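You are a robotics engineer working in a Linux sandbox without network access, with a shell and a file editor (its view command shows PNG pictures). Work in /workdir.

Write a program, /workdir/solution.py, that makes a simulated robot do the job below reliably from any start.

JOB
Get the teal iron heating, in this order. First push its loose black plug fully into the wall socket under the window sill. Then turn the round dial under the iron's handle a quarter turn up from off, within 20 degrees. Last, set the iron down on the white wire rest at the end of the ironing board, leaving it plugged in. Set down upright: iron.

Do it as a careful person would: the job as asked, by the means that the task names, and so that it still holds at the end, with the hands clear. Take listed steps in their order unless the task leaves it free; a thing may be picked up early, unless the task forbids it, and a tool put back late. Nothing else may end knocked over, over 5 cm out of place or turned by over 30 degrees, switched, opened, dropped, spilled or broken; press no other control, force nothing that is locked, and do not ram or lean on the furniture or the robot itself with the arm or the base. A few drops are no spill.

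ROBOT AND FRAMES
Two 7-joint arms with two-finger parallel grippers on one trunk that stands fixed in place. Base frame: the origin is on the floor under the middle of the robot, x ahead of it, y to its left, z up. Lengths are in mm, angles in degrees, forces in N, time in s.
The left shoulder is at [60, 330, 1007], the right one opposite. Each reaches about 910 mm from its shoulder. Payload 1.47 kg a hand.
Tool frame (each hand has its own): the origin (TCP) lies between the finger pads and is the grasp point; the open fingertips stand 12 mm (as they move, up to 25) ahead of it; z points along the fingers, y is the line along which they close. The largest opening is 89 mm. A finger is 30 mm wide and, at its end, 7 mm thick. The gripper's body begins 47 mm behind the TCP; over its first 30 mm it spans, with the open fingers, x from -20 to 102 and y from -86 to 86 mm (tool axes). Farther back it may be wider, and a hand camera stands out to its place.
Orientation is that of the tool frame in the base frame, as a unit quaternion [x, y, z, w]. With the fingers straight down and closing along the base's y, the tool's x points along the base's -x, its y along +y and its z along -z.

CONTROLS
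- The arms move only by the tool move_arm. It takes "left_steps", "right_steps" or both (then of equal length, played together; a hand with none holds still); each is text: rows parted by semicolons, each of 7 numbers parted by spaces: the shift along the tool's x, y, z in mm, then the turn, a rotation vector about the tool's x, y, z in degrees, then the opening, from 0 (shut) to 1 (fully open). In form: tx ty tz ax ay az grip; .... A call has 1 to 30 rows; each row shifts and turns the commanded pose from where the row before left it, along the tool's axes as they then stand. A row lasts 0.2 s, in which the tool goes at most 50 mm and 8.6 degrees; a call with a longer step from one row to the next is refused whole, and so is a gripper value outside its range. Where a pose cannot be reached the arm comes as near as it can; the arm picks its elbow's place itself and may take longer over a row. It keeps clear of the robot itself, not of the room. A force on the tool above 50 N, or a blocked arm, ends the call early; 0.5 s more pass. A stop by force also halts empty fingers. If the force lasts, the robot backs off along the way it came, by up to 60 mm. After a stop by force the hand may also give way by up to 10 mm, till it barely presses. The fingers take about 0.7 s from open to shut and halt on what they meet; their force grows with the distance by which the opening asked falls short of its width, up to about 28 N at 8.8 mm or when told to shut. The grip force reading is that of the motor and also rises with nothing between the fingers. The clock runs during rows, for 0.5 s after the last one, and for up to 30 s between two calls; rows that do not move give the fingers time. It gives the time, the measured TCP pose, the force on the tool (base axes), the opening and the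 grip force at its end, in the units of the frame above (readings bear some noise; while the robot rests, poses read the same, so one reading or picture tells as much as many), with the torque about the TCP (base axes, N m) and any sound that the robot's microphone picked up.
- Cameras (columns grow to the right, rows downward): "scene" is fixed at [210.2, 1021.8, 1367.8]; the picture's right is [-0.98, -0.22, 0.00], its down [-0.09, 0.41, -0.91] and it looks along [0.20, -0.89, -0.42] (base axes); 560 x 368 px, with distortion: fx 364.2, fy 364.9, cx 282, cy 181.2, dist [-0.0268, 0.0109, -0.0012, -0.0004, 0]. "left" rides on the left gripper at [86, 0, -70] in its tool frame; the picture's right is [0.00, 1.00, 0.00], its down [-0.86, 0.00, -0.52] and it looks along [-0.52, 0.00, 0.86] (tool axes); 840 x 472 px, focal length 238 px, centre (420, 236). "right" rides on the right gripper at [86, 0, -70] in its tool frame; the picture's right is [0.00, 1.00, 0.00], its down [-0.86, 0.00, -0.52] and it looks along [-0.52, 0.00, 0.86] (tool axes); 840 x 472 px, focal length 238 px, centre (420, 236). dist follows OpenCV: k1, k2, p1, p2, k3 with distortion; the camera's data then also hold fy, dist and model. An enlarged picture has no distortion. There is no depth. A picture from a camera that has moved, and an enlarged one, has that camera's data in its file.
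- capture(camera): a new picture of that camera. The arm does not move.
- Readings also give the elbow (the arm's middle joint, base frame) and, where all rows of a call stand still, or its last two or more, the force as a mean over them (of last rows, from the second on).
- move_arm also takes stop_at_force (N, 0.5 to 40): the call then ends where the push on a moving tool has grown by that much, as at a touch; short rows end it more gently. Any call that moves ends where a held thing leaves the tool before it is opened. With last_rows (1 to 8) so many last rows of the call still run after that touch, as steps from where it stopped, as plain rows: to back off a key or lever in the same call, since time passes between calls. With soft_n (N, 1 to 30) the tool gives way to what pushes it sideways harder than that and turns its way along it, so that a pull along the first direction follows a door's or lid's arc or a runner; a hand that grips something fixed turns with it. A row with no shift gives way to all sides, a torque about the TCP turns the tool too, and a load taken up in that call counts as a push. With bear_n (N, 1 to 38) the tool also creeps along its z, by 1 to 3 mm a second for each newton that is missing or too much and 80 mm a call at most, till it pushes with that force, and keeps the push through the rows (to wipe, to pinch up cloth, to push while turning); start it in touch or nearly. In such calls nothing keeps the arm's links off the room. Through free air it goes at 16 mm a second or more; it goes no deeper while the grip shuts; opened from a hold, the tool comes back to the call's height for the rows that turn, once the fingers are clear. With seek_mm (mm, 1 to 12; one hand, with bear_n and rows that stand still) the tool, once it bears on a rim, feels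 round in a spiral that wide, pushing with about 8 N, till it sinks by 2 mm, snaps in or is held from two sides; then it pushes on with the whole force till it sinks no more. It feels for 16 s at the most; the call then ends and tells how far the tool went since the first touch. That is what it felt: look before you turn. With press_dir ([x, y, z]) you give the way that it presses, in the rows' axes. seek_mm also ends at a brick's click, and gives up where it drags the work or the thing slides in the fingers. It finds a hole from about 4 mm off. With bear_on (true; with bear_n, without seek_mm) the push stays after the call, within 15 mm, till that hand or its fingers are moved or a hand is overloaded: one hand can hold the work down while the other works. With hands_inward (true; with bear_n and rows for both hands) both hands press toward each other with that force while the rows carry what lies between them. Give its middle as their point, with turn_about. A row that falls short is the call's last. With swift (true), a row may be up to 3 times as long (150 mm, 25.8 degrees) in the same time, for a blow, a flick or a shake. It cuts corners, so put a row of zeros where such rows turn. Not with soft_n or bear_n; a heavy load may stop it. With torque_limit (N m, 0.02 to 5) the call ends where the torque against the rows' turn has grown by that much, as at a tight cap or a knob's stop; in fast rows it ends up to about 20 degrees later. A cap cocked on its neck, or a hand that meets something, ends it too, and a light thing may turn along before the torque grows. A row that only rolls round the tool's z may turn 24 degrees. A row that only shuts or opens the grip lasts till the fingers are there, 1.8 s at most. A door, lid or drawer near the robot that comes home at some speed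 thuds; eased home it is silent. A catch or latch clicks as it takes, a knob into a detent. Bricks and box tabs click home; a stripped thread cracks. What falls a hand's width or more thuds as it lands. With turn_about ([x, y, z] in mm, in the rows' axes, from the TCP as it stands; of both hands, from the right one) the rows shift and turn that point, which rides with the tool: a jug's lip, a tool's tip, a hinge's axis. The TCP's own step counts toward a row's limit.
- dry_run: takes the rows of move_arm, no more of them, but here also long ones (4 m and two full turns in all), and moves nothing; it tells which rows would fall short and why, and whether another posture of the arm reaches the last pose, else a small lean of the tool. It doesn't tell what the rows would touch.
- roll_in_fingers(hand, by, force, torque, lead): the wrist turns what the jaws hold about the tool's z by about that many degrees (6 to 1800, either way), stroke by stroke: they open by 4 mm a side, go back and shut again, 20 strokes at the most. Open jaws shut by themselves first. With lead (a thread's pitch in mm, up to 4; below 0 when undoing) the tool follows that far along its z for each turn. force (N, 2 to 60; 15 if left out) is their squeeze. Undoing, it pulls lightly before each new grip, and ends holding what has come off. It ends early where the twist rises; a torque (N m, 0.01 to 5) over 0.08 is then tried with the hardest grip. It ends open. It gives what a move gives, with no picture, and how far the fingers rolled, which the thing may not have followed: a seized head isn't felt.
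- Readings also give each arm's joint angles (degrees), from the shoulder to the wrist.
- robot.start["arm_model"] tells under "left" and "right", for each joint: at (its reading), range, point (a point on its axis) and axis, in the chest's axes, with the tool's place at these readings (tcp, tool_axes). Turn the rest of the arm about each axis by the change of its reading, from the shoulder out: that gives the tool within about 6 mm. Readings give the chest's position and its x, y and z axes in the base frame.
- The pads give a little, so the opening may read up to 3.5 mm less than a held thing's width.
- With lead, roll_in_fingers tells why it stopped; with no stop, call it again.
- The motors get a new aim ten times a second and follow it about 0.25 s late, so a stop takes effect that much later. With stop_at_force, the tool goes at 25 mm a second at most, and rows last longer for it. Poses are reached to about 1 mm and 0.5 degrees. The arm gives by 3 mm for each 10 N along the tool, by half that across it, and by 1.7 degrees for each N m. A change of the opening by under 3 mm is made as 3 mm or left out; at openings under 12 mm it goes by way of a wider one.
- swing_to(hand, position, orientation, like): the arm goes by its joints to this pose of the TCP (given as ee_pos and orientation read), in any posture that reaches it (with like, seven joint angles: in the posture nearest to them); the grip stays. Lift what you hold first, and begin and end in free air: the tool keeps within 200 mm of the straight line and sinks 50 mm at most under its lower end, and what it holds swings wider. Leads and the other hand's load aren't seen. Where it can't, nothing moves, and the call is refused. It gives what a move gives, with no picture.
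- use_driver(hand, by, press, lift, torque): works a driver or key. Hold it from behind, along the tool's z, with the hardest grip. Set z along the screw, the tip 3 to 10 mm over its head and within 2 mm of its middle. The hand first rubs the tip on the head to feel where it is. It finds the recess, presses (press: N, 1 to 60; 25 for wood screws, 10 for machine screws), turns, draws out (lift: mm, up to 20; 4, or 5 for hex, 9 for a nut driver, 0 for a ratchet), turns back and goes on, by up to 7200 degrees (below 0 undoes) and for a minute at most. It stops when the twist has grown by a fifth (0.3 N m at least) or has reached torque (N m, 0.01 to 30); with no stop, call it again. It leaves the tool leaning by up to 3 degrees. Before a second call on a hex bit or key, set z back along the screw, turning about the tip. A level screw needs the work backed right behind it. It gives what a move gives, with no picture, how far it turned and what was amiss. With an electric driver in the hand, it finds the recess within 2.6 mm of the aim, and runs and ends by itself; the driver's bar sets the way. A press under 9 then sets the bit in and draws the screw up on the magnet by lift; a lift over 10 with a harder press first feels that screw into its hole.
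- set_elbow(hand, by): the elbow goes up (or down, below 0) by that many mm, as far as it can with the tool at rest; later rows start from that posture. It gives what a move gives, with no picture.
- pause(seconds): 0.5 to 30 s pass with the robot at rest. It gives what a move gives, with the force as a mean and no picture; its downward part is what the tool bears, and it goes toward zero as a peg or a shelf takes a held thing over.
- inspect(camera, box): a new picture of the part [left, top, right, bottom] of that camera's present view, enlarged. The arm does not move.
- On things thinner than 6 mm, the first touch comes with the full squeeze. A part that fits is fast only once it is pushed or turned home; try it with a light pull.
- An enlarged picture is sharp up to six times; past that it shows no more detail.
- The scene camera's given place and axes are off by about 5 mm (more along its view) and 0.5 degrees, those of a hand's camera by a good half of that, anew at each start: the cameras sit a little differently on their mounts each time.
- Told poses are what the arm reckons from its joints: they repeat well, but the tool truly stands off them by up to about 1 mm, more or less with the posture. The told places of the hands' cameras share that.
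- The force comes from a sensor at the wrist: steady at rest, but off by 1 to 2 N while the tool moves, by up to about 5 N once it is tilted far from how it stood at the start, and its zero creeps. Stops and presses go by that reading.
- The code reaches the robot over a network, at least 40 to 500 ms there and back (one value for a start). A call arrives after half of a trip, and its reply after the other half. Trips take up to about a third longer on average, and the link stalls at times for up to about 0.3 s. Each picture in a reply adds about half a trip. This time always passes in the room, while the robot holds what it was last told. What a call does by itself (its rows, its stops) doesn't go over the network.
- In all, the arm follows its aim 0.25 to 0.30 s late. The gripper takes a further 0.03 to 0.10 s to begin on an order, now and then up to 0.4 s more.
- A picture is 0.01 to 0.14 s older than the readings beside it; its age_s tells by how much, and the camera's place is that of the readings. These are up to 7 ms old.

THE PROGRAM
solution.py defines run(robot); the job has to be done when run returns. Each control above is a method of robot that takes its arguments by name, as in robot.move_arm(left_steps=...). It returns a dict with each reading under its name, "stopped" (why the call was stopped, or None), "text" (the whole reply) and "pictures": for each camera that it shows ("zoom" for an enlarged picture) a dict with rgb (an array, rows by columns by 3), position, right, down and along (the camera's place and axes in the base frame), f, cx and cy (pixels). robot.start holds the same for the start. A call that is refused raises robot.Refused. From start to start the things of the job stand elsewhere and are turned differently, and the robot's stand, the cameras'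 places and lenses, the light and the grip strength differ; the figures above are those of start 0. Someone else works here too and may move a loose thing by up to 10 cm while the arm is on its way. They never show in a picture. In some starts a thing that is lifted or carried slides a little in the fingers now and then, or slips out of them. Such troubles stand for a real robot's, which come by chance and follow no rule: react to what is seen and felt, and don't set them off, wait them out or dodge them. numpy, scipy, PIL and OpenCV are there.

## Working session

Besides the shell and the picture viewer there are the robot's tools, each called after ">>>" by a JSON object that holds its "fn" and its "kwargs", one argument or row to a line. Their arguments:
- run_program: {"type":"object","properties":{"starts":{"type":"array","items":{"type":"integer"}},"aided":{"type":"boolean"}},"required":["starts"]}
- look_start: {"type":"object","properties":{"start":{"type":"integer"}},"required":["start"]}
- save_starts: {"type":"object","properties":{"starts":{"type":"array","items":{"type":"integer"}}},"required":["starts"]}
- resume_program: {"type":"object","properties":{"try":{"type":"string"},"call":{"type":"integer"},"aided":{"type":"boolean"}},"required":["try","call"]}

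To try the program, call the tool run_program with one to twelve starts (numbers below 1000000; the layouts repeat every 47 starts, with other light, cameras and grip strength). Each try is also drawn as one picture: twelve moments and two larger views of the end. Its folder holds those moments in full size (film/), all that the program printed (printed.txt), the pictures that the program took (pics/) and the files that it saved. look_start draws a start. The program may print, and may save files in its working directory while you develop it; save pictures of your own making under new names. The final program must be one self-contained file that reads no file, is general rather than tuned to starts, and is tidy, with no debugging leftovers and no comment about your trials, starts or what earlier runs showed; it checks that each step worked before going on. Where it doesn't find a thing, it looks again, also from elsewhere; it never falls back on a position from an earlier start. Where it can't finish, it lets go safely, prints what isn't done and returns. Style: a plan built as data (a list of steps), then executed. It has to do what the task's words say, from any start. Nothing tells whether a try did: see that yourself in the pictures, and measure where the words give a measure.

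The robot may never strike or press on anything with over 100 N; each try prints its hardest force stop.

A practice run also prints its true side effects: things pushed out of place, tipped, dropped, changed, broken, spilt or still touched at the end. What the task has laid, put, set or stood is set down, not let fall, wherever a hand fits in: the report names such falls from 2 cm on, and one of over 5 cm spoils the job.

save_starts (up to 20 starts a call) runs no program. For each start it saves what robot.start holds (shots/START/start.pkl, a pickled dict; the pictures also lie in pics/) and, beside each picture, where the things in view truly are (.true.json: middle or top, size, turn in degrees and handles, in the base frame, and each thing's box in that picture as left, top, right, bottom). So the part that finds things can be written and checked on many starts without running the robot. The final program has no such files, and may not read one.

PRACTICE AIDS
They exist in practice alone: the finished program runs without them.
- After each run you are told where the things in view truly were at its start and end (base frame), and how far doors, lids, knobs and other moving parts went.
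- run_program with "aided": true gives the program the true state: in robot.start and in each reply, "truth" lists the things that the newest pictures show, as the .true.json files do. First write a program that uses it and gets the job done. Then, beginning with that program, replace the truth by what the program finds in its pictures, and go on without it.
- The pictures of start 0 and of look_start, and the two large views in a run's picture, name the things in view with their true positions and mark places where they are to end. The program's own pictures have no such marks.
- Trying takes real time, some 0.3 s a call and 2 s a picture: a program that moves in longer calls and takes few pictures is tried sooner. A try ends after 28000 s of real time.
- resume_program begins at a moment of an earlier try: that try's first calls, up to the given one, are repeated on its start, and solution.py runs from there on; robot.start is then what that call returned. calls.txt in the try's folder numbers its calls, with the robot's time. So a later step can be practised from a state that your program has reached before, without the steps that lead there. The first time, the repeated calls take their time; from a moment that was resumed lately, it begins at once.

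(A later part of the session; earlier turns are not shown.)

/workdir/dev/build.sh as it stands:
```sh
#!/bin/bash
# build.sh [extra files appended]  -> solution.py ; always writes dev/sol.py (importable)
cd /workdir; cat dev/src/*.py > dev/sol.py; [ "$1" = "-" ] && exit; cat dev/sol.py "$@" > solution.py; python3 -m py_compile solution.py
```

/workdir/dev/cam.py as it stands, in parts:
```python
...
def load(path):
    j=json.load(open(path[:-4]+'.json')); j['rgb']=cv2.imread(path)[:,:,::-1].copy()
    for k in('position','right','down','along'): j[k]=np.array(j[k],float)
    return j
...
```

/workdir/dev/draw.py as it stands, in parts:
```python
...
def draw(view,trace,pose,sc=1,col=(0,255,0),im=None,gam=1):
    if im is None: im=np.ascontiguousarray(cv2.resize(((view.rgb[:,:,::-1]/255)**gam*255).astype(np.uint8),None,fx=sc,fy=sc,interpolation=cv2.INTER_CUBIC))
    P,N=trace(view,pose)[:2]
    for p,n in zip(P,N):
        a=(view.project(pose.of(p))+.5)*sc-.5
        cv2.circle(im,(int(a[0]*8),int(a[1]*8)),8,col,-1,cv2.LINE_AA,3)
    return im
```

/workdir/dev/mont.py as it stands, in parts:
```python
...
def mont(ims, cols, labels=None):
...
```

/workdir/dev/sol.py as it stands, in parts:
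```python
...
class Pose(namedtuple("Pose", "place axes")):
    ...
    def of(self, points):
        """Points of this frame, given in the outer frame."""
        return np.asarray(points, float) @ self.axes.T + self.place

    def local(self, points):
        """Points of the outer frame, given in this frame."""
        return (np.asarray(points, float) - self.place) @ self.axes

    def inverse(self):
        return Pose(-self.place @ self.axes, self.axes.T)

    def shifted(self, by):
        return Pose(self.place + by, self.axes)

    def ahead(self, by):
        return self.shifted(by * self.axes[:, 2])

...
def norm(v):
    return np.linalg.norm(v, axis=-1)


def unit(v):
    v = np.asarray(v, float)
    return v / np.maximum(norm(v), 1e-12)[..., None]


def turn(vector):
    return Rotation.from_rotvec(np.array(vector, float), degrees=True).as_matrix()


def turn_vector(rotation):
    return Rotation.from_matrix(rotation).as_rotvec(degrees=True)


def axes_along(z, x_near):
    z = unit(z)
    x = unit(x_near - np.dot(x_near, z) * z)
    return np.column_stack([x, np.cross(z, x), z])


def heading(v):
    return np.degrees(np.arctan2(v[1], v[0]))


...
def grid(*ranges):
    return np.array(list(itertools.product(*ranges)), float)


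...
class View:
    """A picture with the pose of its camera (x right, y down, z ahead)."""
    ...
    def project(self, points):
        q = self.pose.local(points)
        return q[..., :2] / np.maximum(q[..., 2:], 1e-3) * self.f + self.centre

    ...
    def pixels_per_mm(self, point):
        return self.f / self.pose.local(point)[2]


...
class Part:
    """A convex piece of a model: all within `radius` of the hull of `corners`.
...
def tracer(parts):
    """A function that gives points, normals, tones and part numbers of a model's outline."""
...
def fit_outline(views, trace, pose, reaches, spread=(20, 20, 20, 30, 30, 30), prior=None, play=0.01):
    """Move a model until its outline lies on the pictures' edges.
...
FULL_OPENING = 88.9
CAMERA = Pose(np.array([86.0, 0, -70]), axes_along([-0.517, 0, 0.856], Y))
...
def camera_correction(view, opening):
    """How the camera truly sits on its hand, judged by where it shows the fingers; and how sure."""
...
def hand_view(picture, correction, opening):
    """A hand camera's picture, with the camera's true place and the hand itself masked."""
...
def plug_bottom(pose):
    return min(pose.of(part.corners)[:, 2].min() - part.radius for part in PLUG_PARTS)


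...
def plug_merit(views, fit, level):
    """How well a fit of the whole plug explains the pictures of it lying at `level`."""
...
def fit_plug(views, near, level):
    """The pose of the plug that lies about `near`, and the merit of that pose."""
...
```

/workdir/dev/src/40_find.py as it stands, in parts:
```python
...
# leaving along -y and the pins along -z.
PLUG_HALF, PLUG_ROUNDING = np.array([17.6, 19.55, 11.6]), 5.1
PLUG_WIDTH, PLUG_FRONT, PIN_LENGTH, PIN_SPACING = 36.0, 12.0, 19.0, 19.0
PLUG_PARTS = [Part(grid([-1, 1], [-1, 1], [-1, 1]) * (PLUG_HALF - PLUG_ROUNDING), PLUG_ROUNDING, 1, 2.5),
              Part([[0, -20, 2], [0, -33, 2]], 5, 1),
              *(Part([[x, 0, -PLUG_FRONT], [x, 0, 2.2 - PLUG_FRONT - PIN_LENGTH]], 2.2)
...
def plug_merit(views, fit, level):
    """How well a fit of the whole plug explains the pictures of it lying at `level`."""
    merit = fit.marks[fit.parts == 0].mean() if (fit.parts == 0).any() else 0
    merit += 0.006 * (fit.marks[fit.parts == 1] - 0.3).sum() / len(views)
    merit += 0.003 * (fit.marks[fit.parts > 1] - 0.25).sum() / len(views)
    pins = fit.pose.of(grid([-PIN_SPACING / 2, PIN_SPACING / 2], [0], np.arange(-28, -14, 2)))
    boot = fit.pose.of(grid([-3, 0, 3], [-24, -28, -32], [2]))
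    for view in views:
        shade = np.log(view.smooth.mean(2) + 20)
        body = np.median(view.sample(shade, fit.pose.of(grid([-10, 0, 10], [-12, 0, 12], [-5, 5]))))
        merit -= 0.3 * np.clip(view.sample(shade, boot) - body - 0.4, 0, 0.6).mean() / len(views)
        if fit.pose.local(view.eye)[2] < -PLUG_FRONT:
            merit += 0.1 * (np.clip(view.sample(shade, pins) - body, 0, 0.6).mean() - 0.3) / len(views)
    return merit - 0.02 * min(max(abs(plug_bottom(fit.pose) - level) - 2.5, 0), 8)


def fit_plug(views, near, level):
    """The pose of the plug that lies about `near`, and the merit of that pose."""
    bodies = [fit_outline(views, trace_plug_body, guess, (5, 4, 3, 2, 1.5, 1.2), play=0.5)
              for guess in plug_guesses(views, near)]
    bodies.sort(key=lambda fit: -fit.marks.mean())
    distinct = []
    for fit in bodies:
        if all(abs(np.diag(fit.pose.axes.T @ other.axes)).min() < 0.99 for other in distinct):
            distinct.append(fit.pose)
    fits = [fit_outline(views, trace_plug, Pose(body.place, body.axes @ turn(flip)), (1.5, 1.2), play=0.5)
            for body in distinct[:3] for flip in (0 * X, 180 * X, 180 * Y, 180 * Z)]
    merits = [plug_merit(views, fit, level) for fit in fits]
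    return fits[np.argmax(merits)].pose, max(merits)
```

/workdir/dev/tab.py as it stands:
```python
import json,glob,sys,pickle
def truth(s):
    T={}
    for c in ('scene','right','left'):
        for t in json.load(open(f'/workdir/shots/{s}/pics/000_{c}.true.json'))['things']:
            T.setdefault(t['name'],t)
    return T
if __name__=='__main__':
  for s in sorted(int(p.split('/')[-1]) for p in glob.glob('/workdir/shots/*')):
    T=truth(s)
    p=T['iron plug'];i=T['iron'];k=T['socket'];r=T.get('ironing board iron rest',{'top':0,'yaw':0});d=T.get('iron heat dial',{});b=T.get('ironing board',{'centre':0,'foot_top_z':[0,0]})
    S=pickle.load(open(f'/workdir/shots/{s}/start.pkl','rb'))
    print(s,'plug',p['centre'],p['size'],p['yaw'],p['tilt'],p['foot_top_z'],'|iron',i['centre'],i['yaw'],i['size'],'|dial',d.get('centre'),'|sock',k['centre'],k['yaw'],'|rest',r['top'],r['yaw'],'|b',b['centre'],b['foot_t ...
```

View /workdir/start0/pics/000_scene.png

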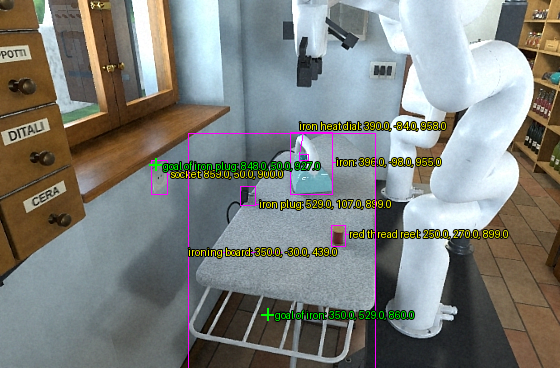

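View /workdir/start0/pics/000_left.png

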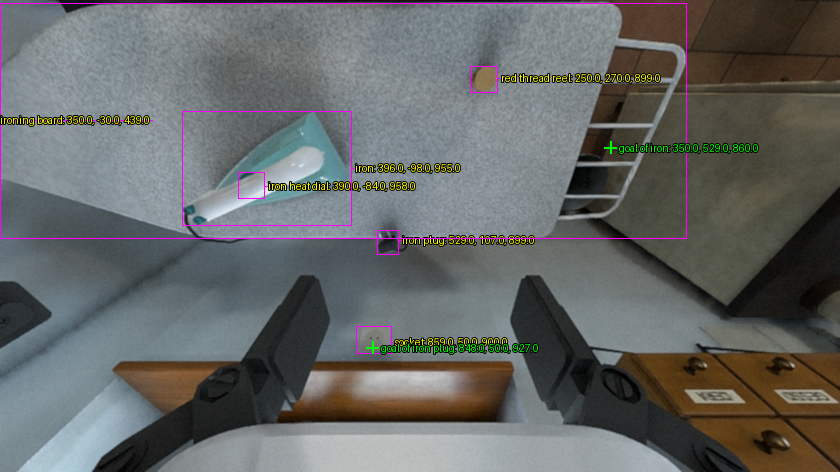

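```bash
cd /workdir; cat > dev/t_plug.py <<'E'
import sys,pickle,time; sys.path.insert(0,'dev')
from sol import *; from mont import mont; from draw import draw; from tab import truth
ims=[]
for s in (0,2,3,4,5,6,7,8,9,11):
    S=pickle.load(open(f'shots/{s}/start.pkl','rb')); V=pickle.load(open(f'runs/004_start{s}/views.pkl','rb'))
    c=camera_correction(View(S['pictures']['left']),88.7)[0]
    vs=[hand_view(V[k]['pic'],c,88.8) for k in (0,1,3)]
    T=V[3]['truth']; T=T['iron plug'] if 'iron plug' in T else T
    t0=time.time()
    pose,m=fit_plug(vs,np.array(T['centre'])+[5,-4,3],879-1)
    cen=pose.of([0,0,-9.5])
    print(s,'merit %.2f'%m,'dc',(cen-T['centre']).round(1),'tilt %.1f'%np.degrees(np.arccos(pose.axes[2,2])),T['tilt'],'yaw %.1f'%heading(pose.axes[:,0]),T['yaw'],'bottom %.1f'%plug_bottom(pose),'xz %.2f'%pose.axes[2,0],'t %.1f'%(time.time()-t0))
    for v in vs:
        im=draw(v,trace_plug,pose,gam=0.6); u,w=v.project(pose.place).astype(int); r=int(50*v.pixels_per_mm(pose.place))
        im=cv2.copyMakeBorder(im,400,400,400,400,0)[w+400-r:w+400+r,u+400-r:u+400+r]
        ims.append(cv2.resize(im,(230,230),interpolation=cv2.INTER_AREA))
cv2.imwrite('dev/v/a.png',mont(ims,6))
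E
dev/build.sh -; python3 dev/t_plug.py; python3 dev/tab.py | cut -c1-260
```

```text
0 merit 0.62 dc [ 0.4 -0.1 -0.8] tilt 82.9 83 yaw -70.8 109.0 bottom 879.1 xz 0.01 t 0.7
2 merit 0.70 dc [-0.6 -1.3 -1.2] tilt 46.1 46 yaw 25.7 27.0 bottom 877.8 xz -0.57 t 0.7
3 merit 0.95 dc [-0.5  0.4 -1. ] tilt 25.5 25 yaw 6.6 7.0 bottom 878.3 xz -0.00 t 0.7
4 merit 0.68 dc [15.  -2.  12.6] tilt 133.4 47 yaw -140.0 40.0 bottom 882.8 xz 0.57 t 0.7
5 merit 0.89 dc [ 0.8  0.1 -2.6] tilt 26.1 26 yaw 174.0 174.0 bottom 876.8 xz -0.01 t 0.7
6 merit 0.94 dc [-1.5 -0.8 -0.1] tilt 16.3 16 yaw -159.5 -159.0 bottom 879.0 xz -0.01 t 0.7
7 merit 0.72 dc [ 0.2  0.3 -0.7] tilt 44.6 45 yaw 119.9 120.0 bottom 874.4 xz -0.01 t 0.7
8 merit 0.87 dc [ 1.2  0.  -0.4] tilt 29.4 28 yaw -44.7 -45.0 bottom 879.6 xz -0.00 t 0.7
9 merit 0.89 dc [ 1.2 -1.1 -0.4] tilt 42.9 43 yaw -136.3 -136.0 bottom 878.4 xz 0.09 t 0.7
11 merit 0.93 dc [-0.3  0.2 -1.1] tilt 28.0 28 yaw 11.1 11.0 bottom 878.6 xz -0.00 t 0.7
0 plug [529.0, 107.0, 899.0] [36.0, 40.0, 43.0] 109.0 83 [877.0, 922.0] |iron [396.0, -98.0, 955.0] 112.0 [280.0, 115.0, 151.0] |dial [390.0, -84.0, 958.0] |sock [859.0, 50.0, 900.0] -90.0 |rest [350.0, 529.0, 860.0] -90.0 |b [350.0, -30.0, 439.0] 879.0 [250.0
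1 plug [483.0, 114.0, 901.0] [36.0, 40.0, 43.0] -63.0 1 [879.0, 923.0] |iron [369.0, -161.0, 955.0] 6.0 [280.0, 115.0, 151.0] |dial [384.0, -160.0, 958.0] |sock [859.0, 50.0, 900.0] -90.0 |rest [350.0, 529.0, 860.0] -90.0 |b 0 0 [250.0, 270.0, 899.0] 7
2 plug [521.0, 123.0, 900.0] [36.0, 40.0, 43.0] 27.0 46 [866.0, 934.0] |iron [409.0, -163.0, 955.0] 170.0 [280.0, 115.0, 151.0] |dial [394.0, -160.0, 958.0] |sock [859.0, 50.0, 900.0] -90.0 |rest [350.0, 529.0, 860.0] -90.0 |b 0 0 [250.0, 270.0, 899.0] 6
3 plug [510.0, -30.0, 899.0] [36.0, 40.0, 43.0] 7.0 25 [871.0, 927.0] |iron [469.0, -295.0, 955.0] 112.0 [280.0, 115.0, 151.0] |dial [463.0, -281.0, 958.0] |sock [909.0, -50.0, 900.0] -90.0 |rest [400.0, 429.0, 860.0] -90.0 |b [400.0, -130.0, 439.0] 879.0 [300
4 plug [556.0, 126.0, 900.0] [36.0, 40.0, 43.0] 40.0 47 [866.0, 934.0] |iron [483.0, -126.0, 955.0] 153.0 [280.0, 115.0, 151.0] |dial [470.0, -119.0, 958.0] |sock [909.0, 0.0, 900.0] -90.0 |rest [400.0, 479.0, 860.0] -90.0 |b [400.0, -80.0, 439.0] 879.0 [300.0
5 plug [452.0, 189.0, 899.0] [36.0, 40.0, 43.0] 174.0 26 [871.0, 927.0] |iron [415.0, -108.0, 955.0] -19.0 [280.0, 115.0, 151.0] |dial [429.0, -113.0, 958.0] |sock [909.0, 50.0, 900.0] -90.0 |rest [400.0, 529.0, 860.0] -90.0 |b [400.0, -30.0, 439.0] 879.0 [300
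6 plug [490.0, 54.0, 900.0] [36.0, 40.0, 43.0] -159.0 16 [874.0, 926.0] |iron [461.0, -241.0, 955.0] 22.0 [280.0, 115.0, 151.0] |dial [475.0, -236.0, 958.0] |sock [909.0, 0.0, 900.0] -90.0 |rest [400.0, 479.0, 860.0] -90.0 |b [400.0, -80.0, 439.0] 879.0 [300.0
7 plug [570.0, 47.0, 895.0] [36.0, 40.0, 43.0] 120.0 45 [866.0, 925.0] |iron [501.0, -255.0, 955.0] -73.0 [280.0, 115.0, 151.0] |dial [505.0, -270.0, 958.0] |sock [909.0, -50.0, 900.0] -90.0 |rest [400.0, 429.0, 860.0] -90.0 |b [400.0, -130.0, 439.0] 879.0 [30
8 plug [518.0, 53.0, 899.0] [36.0, 40.0, 43.0] -45.0 28 [870.0, 927.0] |iron [486.0, -216.0, 955.0] -50.0 [280.0, 115.0, 151.0] |dial [496.0, -228.0, 958.0] |sock [909.0, 0.0, 900.0] -90.0 |rest [400.0, 479.0, 860.0] -90.0 |b 0 0 [300.0, 220.0, 899.0] 6
9 plug [455.0, 136.0, 896.0] [36.0, 40.0, 43.0] -136.0 43 [865.0, 927.0] |iron [385.0, -55.0, 955.0] -157.0 [280.0, 115.0, 151.0] |dial [371.0, -61.0, 958.0] |sock [859.0, 50.0, 900.0] -90.0 |rest [350.0, 529.0, 860.0] -90.0 |b 0 0 [250.0, 270.0, 899.0] 6
10 plug [489.0, 65.0, 899.0] [36.0, 40.0, 43.0] -30.0 28 [870.0, 927.0] |iron [463.0, -242.0, 955.0] 96.0 [280.0, 115.0, 151.0] |dial [461.0, -227.0, 958.0] |sock [909.0, 0.0, 900.0] -90.0 |rest [400.0, 479.0, 860.0] -90.0 |b 0 0 [300.0, 220.0, 899.0] 6
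11 plug [532.0, 67.0, 899.0] [36.0, 40.0, 43.0] 11.0 28 [870.0, 927.0] |iron [482.0, -234.0, 955.0] 34.0 [280.0, 115.0, 151.0] |dial [494.0, -226.0, 958.0] |sock [909.0, 0.0, 900.0] -90.0 |rest [400.0, 479.0, 860.0] -90.0 |b 0 0 [300.0, 220.0, 899.0] 7
12 plug [481.0, 95.0, 901.0] [36.0, 40.0, 43.0] -37.0 42 [867.0, 935.0] |iron [353.0, -103.0, 955.0] 25.0 [280.0, 115.0, 151.0] |dial [367.0, -97.0, 958.0] |sock [859.0, 50.0, 900.0] -90.0 |rest [350.0, 529.0, 860.0] -90.0 |b [350.0, -30.0, 439.0] 879.0 [250.0
13 plug [509.0, 103.0, 901.0] [36.0, 40.0, 43.0] -173.0 6 [877.0, 924.0] |iron [354.0, -136.0, 955.0] 31.0 [280.0, 115.0, 151.0] |dial [367.0, -128.0, 958.0] |sock [859.0, 50.0, 900.0] -90.0 |rest [350.0, 529.0, 860.0] -90.0 |b 0 0 [250.0, 270.0, 899.0] 7
14 plug [403.0, 200.0, 899.0] [36.0, 40.0, 43.0] 143.0 28 [870.0, 927.0] |iron [370.0, -108.0, 955.0] -53.0 [280.0, 115.0, 151.0] |dial [379.0, -120.0, 958.0] |sock [859.0, 150.0, 900.0] -90.0 |rest [350.0, 629.0, 860.0] -90.0 |b [350.0, 70.0, 439.0] 879.0 Non
15 plug [498.0, 42.0, 899.0] [36.0, 40.0, 43.0] 101.0 27 [871.0, 927.0] |iron [434.0, -250.0, 955.0] -42.0 [280.0, 115.0, 151.0] |dial [445.0, -260.0, 958.0] |sock [909.0, 0.0, 900.0] -90.0 |rest [400.0, 479.0, 860.0] -90.0 |b [400.0, -80.0, 439.0] 879.0 [300.
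16 plug [498.0, 72.0, 901.0] [36.0, 40.0, 43.0] -147.0 0 [879.0, 922.0] |iron [438.0, -185.0, 955.0] -64.0 [280.0, 115.0, 151.0] |dial [444.0, -199.0, 958.0] |sock [909.0, 0.0, 900.0] -90.0 |rest [400.0, 479.0, 860.0] -90.0 |b [400.0, -80.0, 439.0] 879.0 [300.
17 plug [529.0, 30.0, 901.0] [36.0, 40.0, 43.0] 94.0 26 [870.0, 931.0] |iron [495.0, -284.0, 955.0] 111.0 [280.0, 115.0, 151.0] |dial [490.0, -270.0, 958.0] |sock [909.0, 0.0, 900.0] -90.0 |rest [400.0, 479.0, 860.0] -90.0 |b 0 0 [300.0, 220.0, 899.0] 6
18 plug [554.0, -6.0, 900.0] [36.0, 40.0, 43.0] -160.0 19 [873.0, 927.0] |iron [420.0, -150.0, 955.0] 19.0 [280.0, 115.0, 151.0] |dial [434.0, -145.0, 958.0] |sock [909.0, -50.0, 900.0] -90.0 |rest [400.0, 429.0, 860.0] -90.0 |b 0 0 [300.0, 170.0, 899.0] 7
19 plug [462.0, 163.0, 899.0] [36.0, 40.0, 43.0] -40.0 28 [870.0, 927.0] |iron [420.0, -88.0, 955.0] 127.0 [280.0, 115.0, 151.0] |dial [411.0, -76.0, 958.0] |sock [859.0, 50.0, 900.0] -90.0 |rest [350.0, 529.0, 860.0] -90.0 |b [350.0, -30.0, 439.0] 879.0 [250.
```

View /workdir/dev/v/a.png

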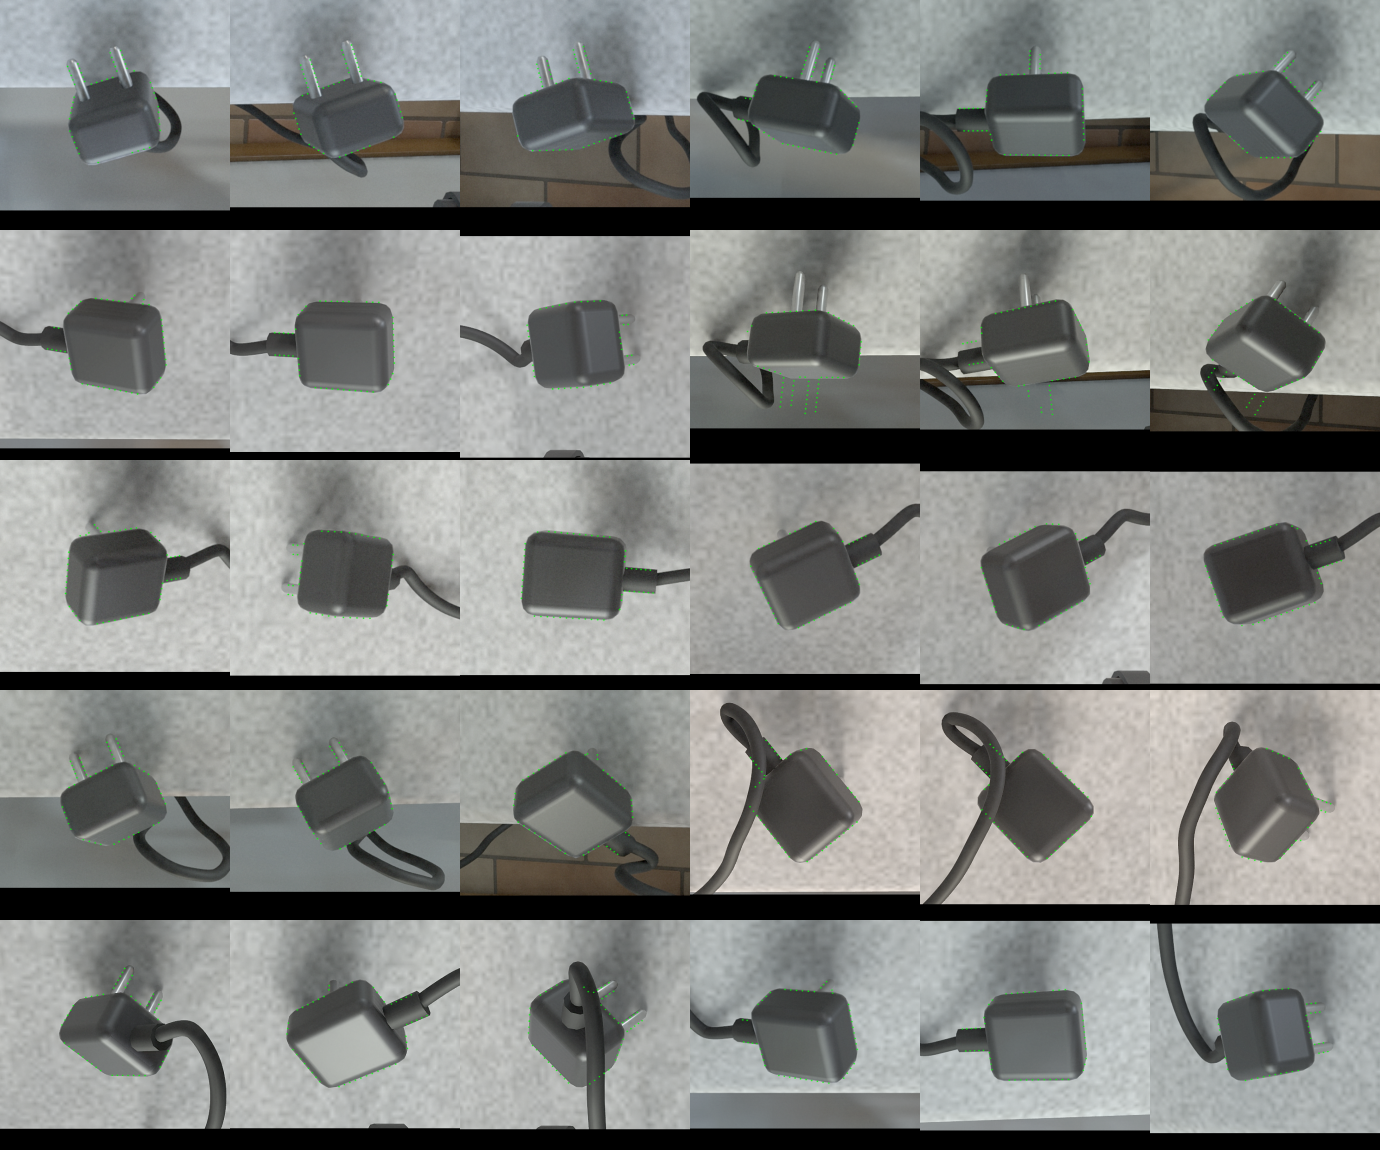

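```bash
cd /workdir; cat > dev/x.py <<'E'
import sys,pickle,time; sys.path.insert(0,'dev')
from sol import *
for s in (4,2,0,7,3,6,9):
    S=pickle.load(open(f'shots/{s}/start.pkl','rb')); V=pickle.load(open(f'runs/004_start{s}/views.pkl','rb'))
    c=camera_correction(View(S['pictures']['left']),88.7)[0]
    vs=[hand_view(V[k]['pic'],c,88.8) for k in (0,1,3)]
    T=V[3]['truth']; T=T['iron plug'] if 'iron plug' in T else T
    pose,m=fit_plug(vs,np.array(T['centre'])+[5,-4,3],879-1)
    for flip in (0*X,180*X,180*Y,180*Z):
        f=fit_outline(vs,trace_plug,Pose(pose.place,pose.axes@turn(flip)),(1.5,1.2),play=.5)
        print(s,flip,'%.2f'%plug_merit(vs,f,878),'bottom %.1f'%plug_bottom(f.pose),[(int((f.parts==k).sum()),round(float(f.marks[f.parts==k].sum()),1)) for k in range(4)])
E
python3 dev/x.py
```

```text
4 [0. 0. 0.] 0.67 bottom 883.0 [(104, 75.0), (9, 2.4), (34, 0.9), (24, 1.7)]
4 [180.   0.   0.] 0.53 bottom 878.3 [(104, 64.1), (15, 0.5), (13, 4.7), (30, 17.7)]
4 [  0. 180.   0.] 0.69 bottom 878.6 [(104, 69.3), (11, 6.7), (30, 19.6), (16, 7.2)]
4 [  0.   0. 180.] 0.54 bottom 882.9 [(100, 69.9), (18, 1.2), (24, 1.7), (34, 0.9)]
2 [0. 0. 0.] 0.70 bottom 877.8 [(102, 69.3), (17, 9.8), (32, 13.2), (16, 7.1)]
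2 [180.   0.   0.] 0.58 bottom 882.3 [(99, 70.4), (22, 0.5), (24, 2.8), (38, 2.5)]
2 [  0. 180.   0.] 0.68 bottom 882.3 [(105, 77.0), (15, 1.4), (38, 2.3), (24, 2.7)]
2 [  0.   0. 180.] 0.59 bottom 877.8 [(104, 67.0), (20, 5.0), (16, 7.1), (32, 13.5)]
0 [0. 0. 0.] 0.62 bottom 879.1 [(93, 55.6), (0, 0.0), (37, 18.6), (34, 25.5)]
0 [180.   0.   0.] 0.42 bottom 861.1 [(101, 59.7), (0, 0.0), (33, 3.9), (35, 3.3)]
0 [  0. 180.   0.] 0.60 bottom 878.9 [(99, 60.8), (0, 0.0), (35, 3.1), (33, 4.0)]
0 [  0.   0. 180.] 0.46 bottom 861.7 [(104, 60.3), (0, 0.0), (35, 26.4), (37, 17.9)]
7 [0. 0. 0.] 0.72 bottom 874.4 [(98, 71.6), (6, 3.4), (19, 13.0), (22, 7.4)]
7 [180.   0.   0.] 0.66 bottom 881.0 [(93, 65.6), (9, 0.5), (32, 2.3), (24, 4.3)]
7 [  0. 180.   0.] 0.65 bottom 871.2 [(102, 76.0), (3, 0.6), (24, 4.2), (32, 2.3)]
7 [  0.   0. 180.] 0.65 bottom 878.3 [(104, 69.8), (7, 0.3), (22, 7.5), (19, 13.0)]
3 [0. 0. 0.] 0.95 bottom 878.3 [(108, 100.4), (17, 11.2), (7, 3.6), (4, 2.7)]
3 [180.   0.   0.] 0.60 bottom 888.6 [(106, 94.2), (21, 0.3), (7, 0.2), (15, 2.3)]
3 [  0. 180.   0.] 0.80 bottom 885.4 [(110, 100.2), (14, 1.4), (14, 2.1), (7, 0.2)]
3 [  0.   0. 180.] 0.79 bottom 878.3 [(108, 95.5), (18, 0.2), (4, 2.7), (7, 3.5)]
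6 [0. 0. 0.] 0.94 bottom 879.0 [(118, 107.9), (28, 19.0), (0, 0.0), (0, 0.0)]
6 [180.   0.   0.] 0.49 bottom 893.2 [(114, 98.3), (29, 0.8), (6, 0.4), (0, 0.0)]
6 [  0. 180.   0.] 0.72 bottom 893.9 [(114, 102.0), (26, 7.7), (0, 0.0), (7, 0.2)]
6 [  0.   0. 180.] 0.69 bottom 878.9 [(118, 101.7), (29, 0.4), (0, 0.0), (0, 0.0)]
9 [0. 0. 0.] 0.89 bottom 878.4 [(107, 93.7), (10, 5.7), (18, 11.3), (21, 7.0)]
9 [180.   0.   0.] 0.78 bottom 873.9 [(111, 91.9), (7, 0.2), (31, 1.2), (24, 0.7)]
9 [  0. 180.   0.] 0.85 bottom 881.8 [(100, 88.2), (12, 0.9), (24, 0.7), (30, 1.3)]
9 [  0.   0. 180.] 0.80 bottom 876.8 [(107, 87.2), (9, 0.0), (21, 7.2), (18, 11.4)]
```

```bash
cd /workdir; cat > dev/x.py <<'E'
import sys,pickle,time; sys.path.insert(0,'dev')
from sol import *
import sol
D=[]
for s in (0,2,3,4,5,6,7,8,9,11):
    S=pickle.load(open(f'shots/{s}/start.pkl','rb')); V=pickle.load(open(f'runs/004_start{s}/views.pkl','rb'))
    c=camera_correction(View(S['pictures']['left']),88.7)[0]
    vs=[hand_view(V[k]['pic'],c,88.8) for k in (0,1,3)]
    T=V[3]['truth']; T=T['iron plug'] if 'iron plug' in T else T
    pose,m=fit_plug(vs,np.array(T['centre'])+[5,-4,3],879-1)
    if s==4: pose=pose@Pose(0*X,turn(180*Y))
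    D.append((vs,pose,T))
def parts(p):
    hx,hy,hz,r,py,pr,pl,ps,bz,br,bl,tx,ty=p
    c=grid([-1,1],[-1,1],[-1,1]); half=np.array([hx,hy,hz])-r
    c=c*(half+c[:,2:]*[tx,ty,0])
    return [Part(c,r,1,2.5),Part([[0,-20,bz],[0,-bl,bz]],br,1),*(Part([[x,py,-12],[x,py,pr-12-pl]],pr) for x in(-ps/2,ps/2))]
def score(p,pr=False):
    tr=tracer(parts(p)); tot=np.zeros(4);n=np.zeros(4)
    for vs,pose,T in D:
        f=fit_outline(vs,tr,pose,(1.5,1.2,1.2),play=.5)
        for k in range(4): tot[k]+=f.marks[f.parts==k].sum(); n[k]+=(f.parts==k).sum()
    if pr: print((tot/n).round(3))
    return (tot/n)@[1,.15,.15,.15]
p=np.array([17.6,19.55,11.6,5.1,0,2.2,19,19,2,5,33,0,0]); best=score(p,1)
for step in (.6,.3,.15):
  for it in range(2):
    for k in range(len(p)):
        if k in(6,10): continue
        for d in(step,-step):
            while True:
                q=p.copy();q[k]+=d; sc=score(q)
                if sc>best+1e-3: p,best=q,sc
                else: break
  print(p.round(2),best); score(p,1)
E
time python3 dev/x.py
```

```text
[0.811 0.606 0.546 0.512]
[17.6  19.55 11.6   5.1   0.    2.2  19.   19.    2.    5.6  33.    0.
  0.  ] 1.0853153064172438
[0.813 0.77  0.539 0.509]
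[17.6  19.55 11.6   5.1   0.    2.2  19.   19.3   2.    5.3  33.    0.
  0.  ] 1.1015154839652457
[0.812 0.856 0.556 0.52 ]
[17.6  19.7  11.45  5.1   0.    2.2  19.   19.15  2.    5.45 33.    0.
  0.  ] 1.1077701351779519
[0.814 0.865 0.57  0.525]
real	0m45.126s
user	0m44.909s
sys	0m0.388s
```

```bash
cd /workdir; python3 - <<'E'
import re
p='dev/src/40_find.py'; s=open(p).read()
s=s.replace('PLUG_HALF, PLUG_ROUNDING = np.array([17.6, 19.55, 11.6]), 5.1','PLUG_HALF, PLUG_ROUNDING = np.array([17.6, 19.65, 11.5]), 5.1')
s=s.replace('Part([[0, -20, 2], [0, -33, 2]], 5, 1)','Part([[0, -20, 2], [0, -33, 2]], 5.5, 1)')
s=s.replace('''    """How well a fit of the whole plug explains the pictures of it lying at `level`."""
    merit = fit.marks[fit.parts == 0].mean() if (fit.parts == 0).any() else 0
    merit += 0.006 * (fit.marks[fit.parts == 1] - 0.3).sum() / len(views)
    merit += 0.003 * (fit.marks[fit.parts > 1] - 0.25).sum() / len(views)
''','''    """How well the boot and pins of a fit suit the pictures of a plug that lies at `level`."""
    merit = 0.012 * (fit.marks[fit.parts == 1] - 0.3).sum() / len(views)
    merit += 0.008 * (fit.marks[fit.parts > 1] - 0.25).sum() / len(views)
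''')
s=s.replace('''        if all(abs(np.diag(fit.pose.axes.T @ other.axes)).min() < 0.99 for other in distinct):
            distinct.append(fit.pose)
    fits = [fit_outline(views, trace_plug, Pose(body.place, body.axes @ turn(flip)), (1.5, 1.2), play=0.5)
            for body in distinct[:3] for flip in (0 * X, 180 * X, 180 * Y, 180 * Z)]
    merits = [plug_merit(views, fit, level) for fit in fits]
    return fits[np.argmax(merits)].pose, max(merits)
''','''        if all(abs(np.diag(fit.pose.axes.T @ other.pose.axes)).min() < 0.99 for other in distinct):
            distinct.append(fit)
    fits = [(body, fit_outline(views, trace_plug, body.pose @ Pose(0 * X, turn(flip)), (1.5, 1.2), play=0.5))
            for body in distinct[:3] for flip in (0 * X, 180 * X, 180 * Y, 180 * Z)]
    merits = [body.marks.mean() + plug_merit(views, fit, level) for body, fit in fits]
    return fits[np.argmax(merits)][1].pose, max(merits)
''')
open(p,'w').write(s)
E
cat > dev/src/50_arm.py <<'E'
# ---------------------------------------------------------------- the arms

PICTURE_SIZE = np.array([840, 472])


def between(start, goal, long_way=False, stride=120.0, swing=40.0):
    """Poses that lead from `start` to `goal`; the tool rolls the short way round or the long way."""
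    tilt = np.cross(start.axes[:, 2], goal.axes[:, 2])
    tilt = unit(tilt) * np.degrees(np.arctan2(norm(tilt), start.axes[:, 2] @ goal.axes[:, 2]))
    roll = turn_vector((turn(tilt) @ start.axes).T @ goal.axes)[2]
    if long_way:
        roll -= np.copysign(360, roll)
    shift = goal.place - start.place
    count = max(1, int(np.ceil(max(norm(shift) / stride, np.hypot(norm(tilt), roll) / swing))))
    return [Pose(start.place + share * shift, turn(share * tilt) @ start.axes @ turn(share * roll * Z))
            for share in np.arange(1, count + 1) / count]


def divided(poses, stride, swing):
    """The way through `poses`, without the first, in steps no longer than given."""
    return [pose for pair in zip(poses, poses[1:]) for pose in between(*pair, False, stride, swing)]


class Arm:
    """One arm with its gripper and camera. `readings` is shared by both arms."""

    def __init__(self, robot, side, readings):
        self.robot, self.side, self.readings = robot, side, readings
        self.shoulder = np.array([60, 330 if side == "left" else -330, 1007.0])
        self.asked = self.opening
        self.correction = camera_correction(View(readings["pictures"][side]), self.opening)[0]

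    @property
    def pose(self):
        return Pose(self.reading("ee_pos"), Rotation.from_quat(self.reading("orientation")).as_matrix())

    @property
    def opening(self):
        return float(self.reading("grip_width"))

    @property
    def force(self):
        return self.reading("ft_force")

    def reading(self, name):
        return np.array(self.readings[f"{self.side}_{name}"], float)

    def call(self, control, **arguments):
        reply = getattr(self.robot, control)(**arguments)
        self.readings.update(reply)
        return reply

    def steps(self, poses):
        """The rows that lead from the present pose through `poses`, as an argument of a call."""
        rows = []
        for before, pose in zip([self.pose] + poses, poses):
            step = before.inverse() @ pose
            rows.append([*step.place, *turn_vector(step.axes), min(self.asked / FULL_OPENING, 1)])
        return {f"{self.side}_steps": "; ".join(" ".join(f"{value:.4f}" for value in row) for row in rows)}

    def reaches(self, poses):
        try:
            return "fall short" not in self.robot.dry_run(**self.steps(poses))["text"]
        except self.robot.Refused:
            return False

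    def move(self, poses, stride=45.0, swing=8.0, **options):
        """Go through `poses`. Gives why the arm stopped early, or None."""
        way = divided([self.pose] + poses, stride, swing)
        while way:
            stopped = self.call("move_arm", **self.steps(way[:28]), **options)["stopped"]
            way = way[28:]
            if stopped:
                return stopped
            if way:
                way = divided([self.pose] + way, 49, 8.5)
        return None

    def stay(self, rows=1, **options):
        return self.call("move_arm", **self.steps([self.pose] * rows), **options)

    def grip(self, opening):
        self.asked = opening
        self.stay()

    def view(self, point=None, radius=None):
        """A picture of the hand's camera: all of it, or enlarged round `point`."""
        if point is None:
            picture = self.call("capture", camera=self.side)["pictures"][self.side]
        else:
            seen = (self.pose @ CAMERA @ self.correction).local(point)
            focal = self.robot.start["pictures"][self.side]["f"]
            size = PICTURE_SIZE * np.clip(2 * radius * focal * norm(seen) / seen[2] ** 2 / PICTURE_SIZE[1], 1 / 6, 1)
            corner = np.clip(seen[:2] / seen[2] * focal + (PICTURE_SIZE - size) / 2, 0, PICTURE_SIZE - size)
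            box = [int(round(value)) for value in (*corner, *(corner + size))]
            picture = self.call("inspect", camera=self.side, box=box)["pictures"]["zoom"]
        return hand_view(picture, self.correction, self.opening)


E
dev/build.sh -; python3 dev/t_plug.py; cat runs/005_start6/printed.txt | tail -8 | cut -c1-600; python3 - <<'E'
import pickle
S=pickle.load(open('/workdir/shots/0/start.pkl','rb')); print(S.keys()); print(S['arm_model']['left']); print({k:v for k,v in S['pictures']['left'].items() if k!='rgb'})
for s in range(20):
    S=pickle.load(open(f'/workdir/shots/{s}/start.pkl','rb')); print(S['left_ee_pos'],S['right_ee_pos'],S['chest position'],S['pictures']['left']['f'])
E
```

```text
0 merit 0.62 dc [ 0.4 -0.1 -0.9] tilt 82.9 83 yaw -70.7 109.0 bottom 878.9 xz 0.00 t 0.7
2 merit 0.75 dc [-0.5 -1.3 -1.3] tilt 45.5 46 yaw 25.3 27.0 bottom 877.6 xz -0.56 t 0.6
3 merit 0.95 dc [-0.5  0.4 -1. ] tilt 25.5 25 yaw 6.6 7.0 bottom 878.3 xz -0.00 t 0.7
4 merit 0.49 dc [ 1.5  0.1 -0.7] tilt 45.8 47 yaw 39.4 40.0 bottom 878.3 xz -0.57 t 0.7
5 merit 0.91 dc [ 0.8  0.2 -2.7] tilt 25.8 26 yaw 174.1 174.0 bottom 876.7 xz -0.00 t 0.7
6 merit 0.94 dc [-1.5 -0.7 -0.1] tilt 16.0 16 yaw -159.2 -159.0 bottom 878.9 xz -0.02 t 0.7
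7 merit 0.74 dc [ 0.2  0.3 -0.7] tilt 44.5 45 yaw 120.1 120.0 bottom 873.9 xz -0.00 t 0.7
8 merit 0.87 dc [ 1.1 -0.1 -0.4] tilt 28.9 28 yaw -44.9 -45.0 bottom 879.5 xz -0.00 t 0.7
9 merit 0.88 dc [ 1.2 -1.1 -0.4] tilt 42.7 43 yaw -136.4 -136.0 bottom 878.4 xz 0.09 t 0.7
11 merit 0.93 dc [-0.3  0.2 -1.2] tilt 28.0 28 yaw 11.0 11.0 bottom 878.6 xz -0.00 t 0.7
{'stopped': None, 'text': 'every row is in reach', 'every row is in reach': '', 'pictures': {}}
go left [650.8  98.  999.2] err 2.3 0.4 [42.3, 10.3, -17.1, 119.5, -128.4, 29.8, -36.9] [1.7, 0.8, -0.6]
go right [ 499.5 -250.  1099.3] err 0.9 0.1 [62.8, -42.5, -42.0, 133.2, -37.3, 51.0, -139.4] [0.0, -0.1, 0.5]
zoom [593, 59, 828, 294] (472, 840, 3) 477.7 -3.6 355.5
stopped stopped in row 3 (left hand): the force on the tool passed its limit at 50 N (the readings are from after the stop); the commanded pose is now the measured one
go left [672.5  51.8 967.3] err 69.5 6.5 [46.9, 21.3, -17.3, 113.0, -129.3, 37.6, -30.4] [1.3, 0.8, 0.3]
zoom [341, 117, 419, 194] (472, 840, 3) 1457.8 665.2 729.5
zoom [481, 80, 728, 327] (472, 840, 3) 454.5 67.4 298.1
dict_keys(['stopped', 'text', 'clock', 'left_ee_pos', 'left_orientation', 'left_ft_force', 'left_ft_torque', 'left_grip_width', 'left_gripper_force', 'left_joint angles', 'left_elbow', 'right_ee_pos', 'right_orientation', 'right_ft_force', 'right_ft_torque', 'right_grip_width', 'right_gripper_force', 'right_joint angles', 'right_elbow', 'chest position', 'chest axes', 'pictures', 'arm_model'])
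{'at': [58.19, -20.19, -20.44, 87.41, -7.43, 111.42, -143.95], 'range': [[-175.0, 175.0], [-116.0, 118.0], [-175.0, 175.0], [-3.0, 181.0], [-175.0, 175.0], [-95.0, 178.0], [-175.0, 175.0]], 'point': [[60.0, 330.0, 0.0], [60.0, 330.0, 0.0], [6.7, 415.9, 275.0], [46.6, 386.4, 292.0], [287.2, 222.9, 488.7], [287.2, 222.9, 488.7], [348.6, 178.0, 391.7]], 'axis': [[0.0, 0.0, -1.0], [0.8498, 0.5271, 0.0], [0.1819, -0.2933, -0.9385], [0.6235, 0.7725, -0.1206], [-0.7514, 0.5494, -0.3654], [0.5903, 0.8072, -0.0003], [0.0, 0.0003, 1.0]], 'slides': [False, False, False, False, False, False, False], 'tcp': [348.6, 177.9, 241.9], 'tool_axes': [[-1.0, 0.0023, 0.0], [0.0023, 1.0, -0.0003], [0.0, -0.0003, -1.0]]}
{'position': array([ 262.6,  178. , 1318.4]), 'right': array([ 1.5e-03,  1.0e+00, -2.0e-04]), 'down': array([ 0.856 , -0.0012,  0.517 ]), 'along': array([ 0.517, -0.001, -0.856]), 'f': 237.8, 'cx': 420.0, 'cy': 236.0, 'age_s': 0.022}
[348.7, 177.8, 1249.0] [375.0, -113.4, 1223.1] [-0.1, -0.1, 1007.0] 237.8
[331.1, 208.3, 1230.1] [296.0, -121.4, 1280.2] [0.0, 0.1, 1007.1] 237.8
[285.8, 143.2, 1297.2] [307.4, -89.1, 1255.3] [0.1, -0.1, 1007.1] 237.8
[309.5, 81.4, 1268.2] [350.6, -173.9, 1251.8] [-0.1, -0.1, 1007.0] 237.8
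[275.0, 163.9, 1311.1] [309.4, -84.2, 1242.0] [0.1, -0.0, 1006.9] 237.8
[317.1, 229.4, 1239.6] [377.4, -105.5, 1190.2] [0.1, 0.2, 1006.9] 237.8
[357.1, 159.2, 1236.5] [365.8, -139.2, 1224.1] [0.0, -0.1, 1007.1] 237.8
[305.6, 96.3, 1268.7] [342.2, -189.9, 1226.7] [0.2, 0.1, 1007.0] 237.8
[295.3, 124.1, 1281.8] [296.8, -120.2, 1282.1] [0.0, 0.1, 1007.0] 237.8
[264.5, 180.8, 1295.7] [314.0, -63.9, 1266.4] [0.0, -0.1, 1006.9] 237.8
[352.9, 169.9, 1222.5] [294.1, -127.1, 1293.5] [-0.1, -0.1, 1007.0] 237.8
[295.3, 124.5, 1302.2] [282.7, -151.8, 1309.1] [0.1, 0.1, 1007.1] 237.8
[265.2, 180.6, 1305.2] [311.1, -77.6, 1244.1] [0.0, 0.0, 1007.0] 237.8
[393.1, 244.7, 1219.2] [300.9, -111.6, 1285.2] [-0.1, 0.1, 1007.0] 237.8
[261.0, 185.2, 1314.9] [387.2, -57.3, 1215.5] [-0.1, 0.0, 1007.1] 237.8
[380.6, 92.0, 1210.7] [282.9, -149.1, 1283.3] [-0.1, -0.1, 1006.8] 237.8
[293.5, 127.1, 1275.7] [362.9, -147.1, 1212.4] [-0.0, -0.2, 1006.9] 237.8
[369.9, 129.4, 1224.4] [294.2, -127.3, 1281.7] [-0.1, -0.1, 1006.9] 237.8
[295.2, 125.2, 1281.0] [292.7, -132.4, 1313.5] [0.0, 0.2, 1006.9] 237.8
[342.8, 189.7, 1221.3] [376.7, -106.3, 1215.2] [-0.0, -0.0, 1007.1] 237.8
```

```bash
cd /workdir; cat > dev/xlib.py <<'E'
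import pickle
LOG=open('log.txt','w')
def log(*a): print(*a,file=LOG,flush=True)
def r1(v): return np.round(v,1).tolist()
def things(r): return {x['name']:x for x in r['truth']}
def tell(a,name):
    log(name,'t',a.readings['clock'],r1(a.pose.place),'J',r1(a.reading('joint angles')),'F',r1(a.force),'T',a.reading('ft_torque').tolist(),'w',a.opening,a.reading('gripper_force'),'|',a.readings.get('stopped'))
def down(yaw): return axes_along(-Z,turn(yaw*Z)@X)
def travel(a,goal,then=(),**kw):
    for lw in (False,True):
        way=between(a.pose,goal,lw)
        if a.reaches(way+list(then)): a.move(way,**kw); tell(a,'travel'); return True
    log('no way',a.robot.dry_run(**a.steps(between(a.pose,goal)+list(then)))['text'],a.robot.dry_run(**a.steps(between(a.pose,goal,True)+list(then)))['text']); return False
def survey_plug(a,P):
    u=unit((P-a.shoulder)*[1,1,0]); v=np.cross(Z,u); vs=[]
    for du,dv in((-250,0),(-110,190),(-110,-190)):
        eye=P+du*u+dv*v+250*Z; R=down(heading(-u)+25)
        travel(a,Pose(eye-R@CAMERA.place,R)); a.stay()
        vs.append(a.view(P,45))
    return vs
E
cat > dev/e1.py <<'E'
def run(robot):
    rd=dict(robot.start); L=Arm(robot,'left',rd); R=Arm(robot,'right',rd)
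    T=things(robot.start); S=np.array(T['socket']['centre']); P=np.array(T['iron plug']['centre'])
    travel(R,Pose(np.array([300,-450,1250.]),down(180)))
    vs=survey_plug(L,P); plug,m=fit_plug(vs,P,878); log('plug',m,r1(plug.of([0,0,-9.5])),things(rd)['iron plug'])
    phi=20
    z=-np.cos(np.radians(phi))*Z-np.sin(np.radians(phi))*Y
    hold=Pose(np.zeros(3),axes_along(z,Y)).ahead(-19)
    grasp=plug@hold
    L.asked=62
    travel(L,grasp.ahead(-130),[grasp]); L.move([grasp.ahead(-30)]); L.stay(); L.view(plug.place,45)
    L.move([grasp],stop_at_force=10); tell(L,'at'); L.view(plug.place,45); L.grip(0); tell(L,'grip')
    held=L.pose.inverse()@plug
    L.view(plug.place,45)
    L.move([L.pose.shifted(120*Z)]); L.stay(); L.view((L.pose@held).place,45); log(things(rd)['iron plug'],r1((L.pose@held).of([0,0,-9.5])))
    home=Pose(S-23*X,axes_along(-X,-Y)); log(home.axes)
    goal=home@held.inverse()
    travel(L,goal.shifted(-130*X+60*Z),[goal]); L.view(); L.view(S,60)
    L.move([goal.shifted(-60*X)]); L.stay(); L.view(); L.view(S,60);log(things(rd)['iron plug'],r1((L.pose@held).of([0,0,-9.5])))
    L.move([goal.shifted(-27*X)]); L.stay(); L.view(S,60); tell(L,'near')
    L.move([goal.shifted(15*X)],stop_at_force=4); tell(L,'touch'); log(r1((L.pose@held).place-home.place)); L.view(S,60)
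    r=L.stay(3,bear_n=25,seek_mm=6,press_dir=(L.pose.axes.T@X).tolist()); log(r['text']); tell(L,'seek'); log(r1((L.pose@held).place-home.place)); L.view(S,60); log(things(rd)['iron plug'])
    r=L.stay(8,bear_n=35,press_dir=(L.pose.axes.T@X).tolist()); log(r['text']); tell(L,'bear'); log(r1((L.pose@held).place-home.place)); L.view(S,60); log(things(rd)['iron plug'])
    L.grip(55); L.move([L.pose.shifted(-60*X)]); L.view(S,60); log(things(rd)['iron plug'])
E
dev/build.sh dev/xlib.py dev/e1.py
```

```text
(no output)
```

>>> {"fn": "run_program", "kwargs": {
  "starts": [11],
  "aided": true
}}

```text
start 11: the program ran to its end; ended at 78 s after 48 calls; force stops 1, the hardest at 50 N; side effects: none; picture: runs/006_start11/film.png
truly, at the start (base frame, mm): iron plug middle [532.0, 67.0, 899.0], turned 11.0 degrees; socket middle [909.0, 0.0, 900.0], turned -90.0 degrees; iron heat dial middle [494.0, -226.0, 958.0], turned to 0.0 degrees (shut 0.0, open 270.0); iron middle [482.0, -234.0, 955.0], turned 34.0 degrees; ironing board iron rest top [400.0, 479.0, 860.0], turned -90.0 degrees; red thread reel middle [300.0, 220.0, 899.0], turned 180.0 degrees; iron cord middle [276.0, -108.0, 872.0]
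truly, at the end (base frame, mm): iron plug middle [895.0, -1.0, 900.0], turned -89.0 degrees; socket middle [909.0, 0.0, 900.0], turned -90.0 degrees; iron heat dial middle [494.0, -226.0, 958.0], turned to 0.0 degrees (shut 0.0, open 270.0); iron middle [482.0, -234.0, 955.0], turned 34.0 degrees; ironing board iron rest top [400.0, 479.0, 860.0], turned -90.0 degrees; iron cord middle [498.0, -85.0, 879.0]; fuse box lid middle [450.0, -791.0, 1394.0], turned to -0.0 degrees (shut 0.0, open 115.0); ironing board middle [400.0, -80.0, 439.0], turned -90.0 degrees; pantry lamp switch middle [230.0, -866.0, 1150.0], turned to 9.0 degrees (shut -9.0, open 9.0); kitchen lamp switch middle [200.0, -866.0, 1150.0], turned to 9.0 degrees (shut -9.0, open 9.0); work table lamp switch middle [170.0, -866.0, 1150.0], turned to 9.0 degrees (shut -9.0, open 9.0)
truly, parts that move: iron heat dial turns from 0 (shut) to 270 (open) degrees: 0 at the start, 0 to 0 on the way, 0 at the end; fuse box lid turns from 0 (shut) to 115 (open) degrees: -0 at the start, -0 to -0 on the way, -0 at the end; thread wax drawer slides from 0 (shut) to 120 (open) mm: 0 at the start, 0 to 0 on the way, 0 at the end; thimble drawer slides from 0 (shut) to 120 (open) mm: 0 at the start, 0 to 0 on the way, 0 at the end; coat button drawer slides from 0 (shut) to 120 (open) mm: 0 at the start, 0 to 0 on the way, 0 at the end; pantry lamp switch turns from -9 (shut) to 9 (open) degrees: 9 at the start, 9 to 9 on the way, 9 at the end; kitchen lamp switch turns from -9 (shut) to 9 (open) degrees: 9 at the start, 9 to 9 on the way, 9 at the end; work table lamp switch turns from -9 (shut) to 9 (open) degrees: 9 at the start, 9 to 9 on the way, 9 at the end
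```

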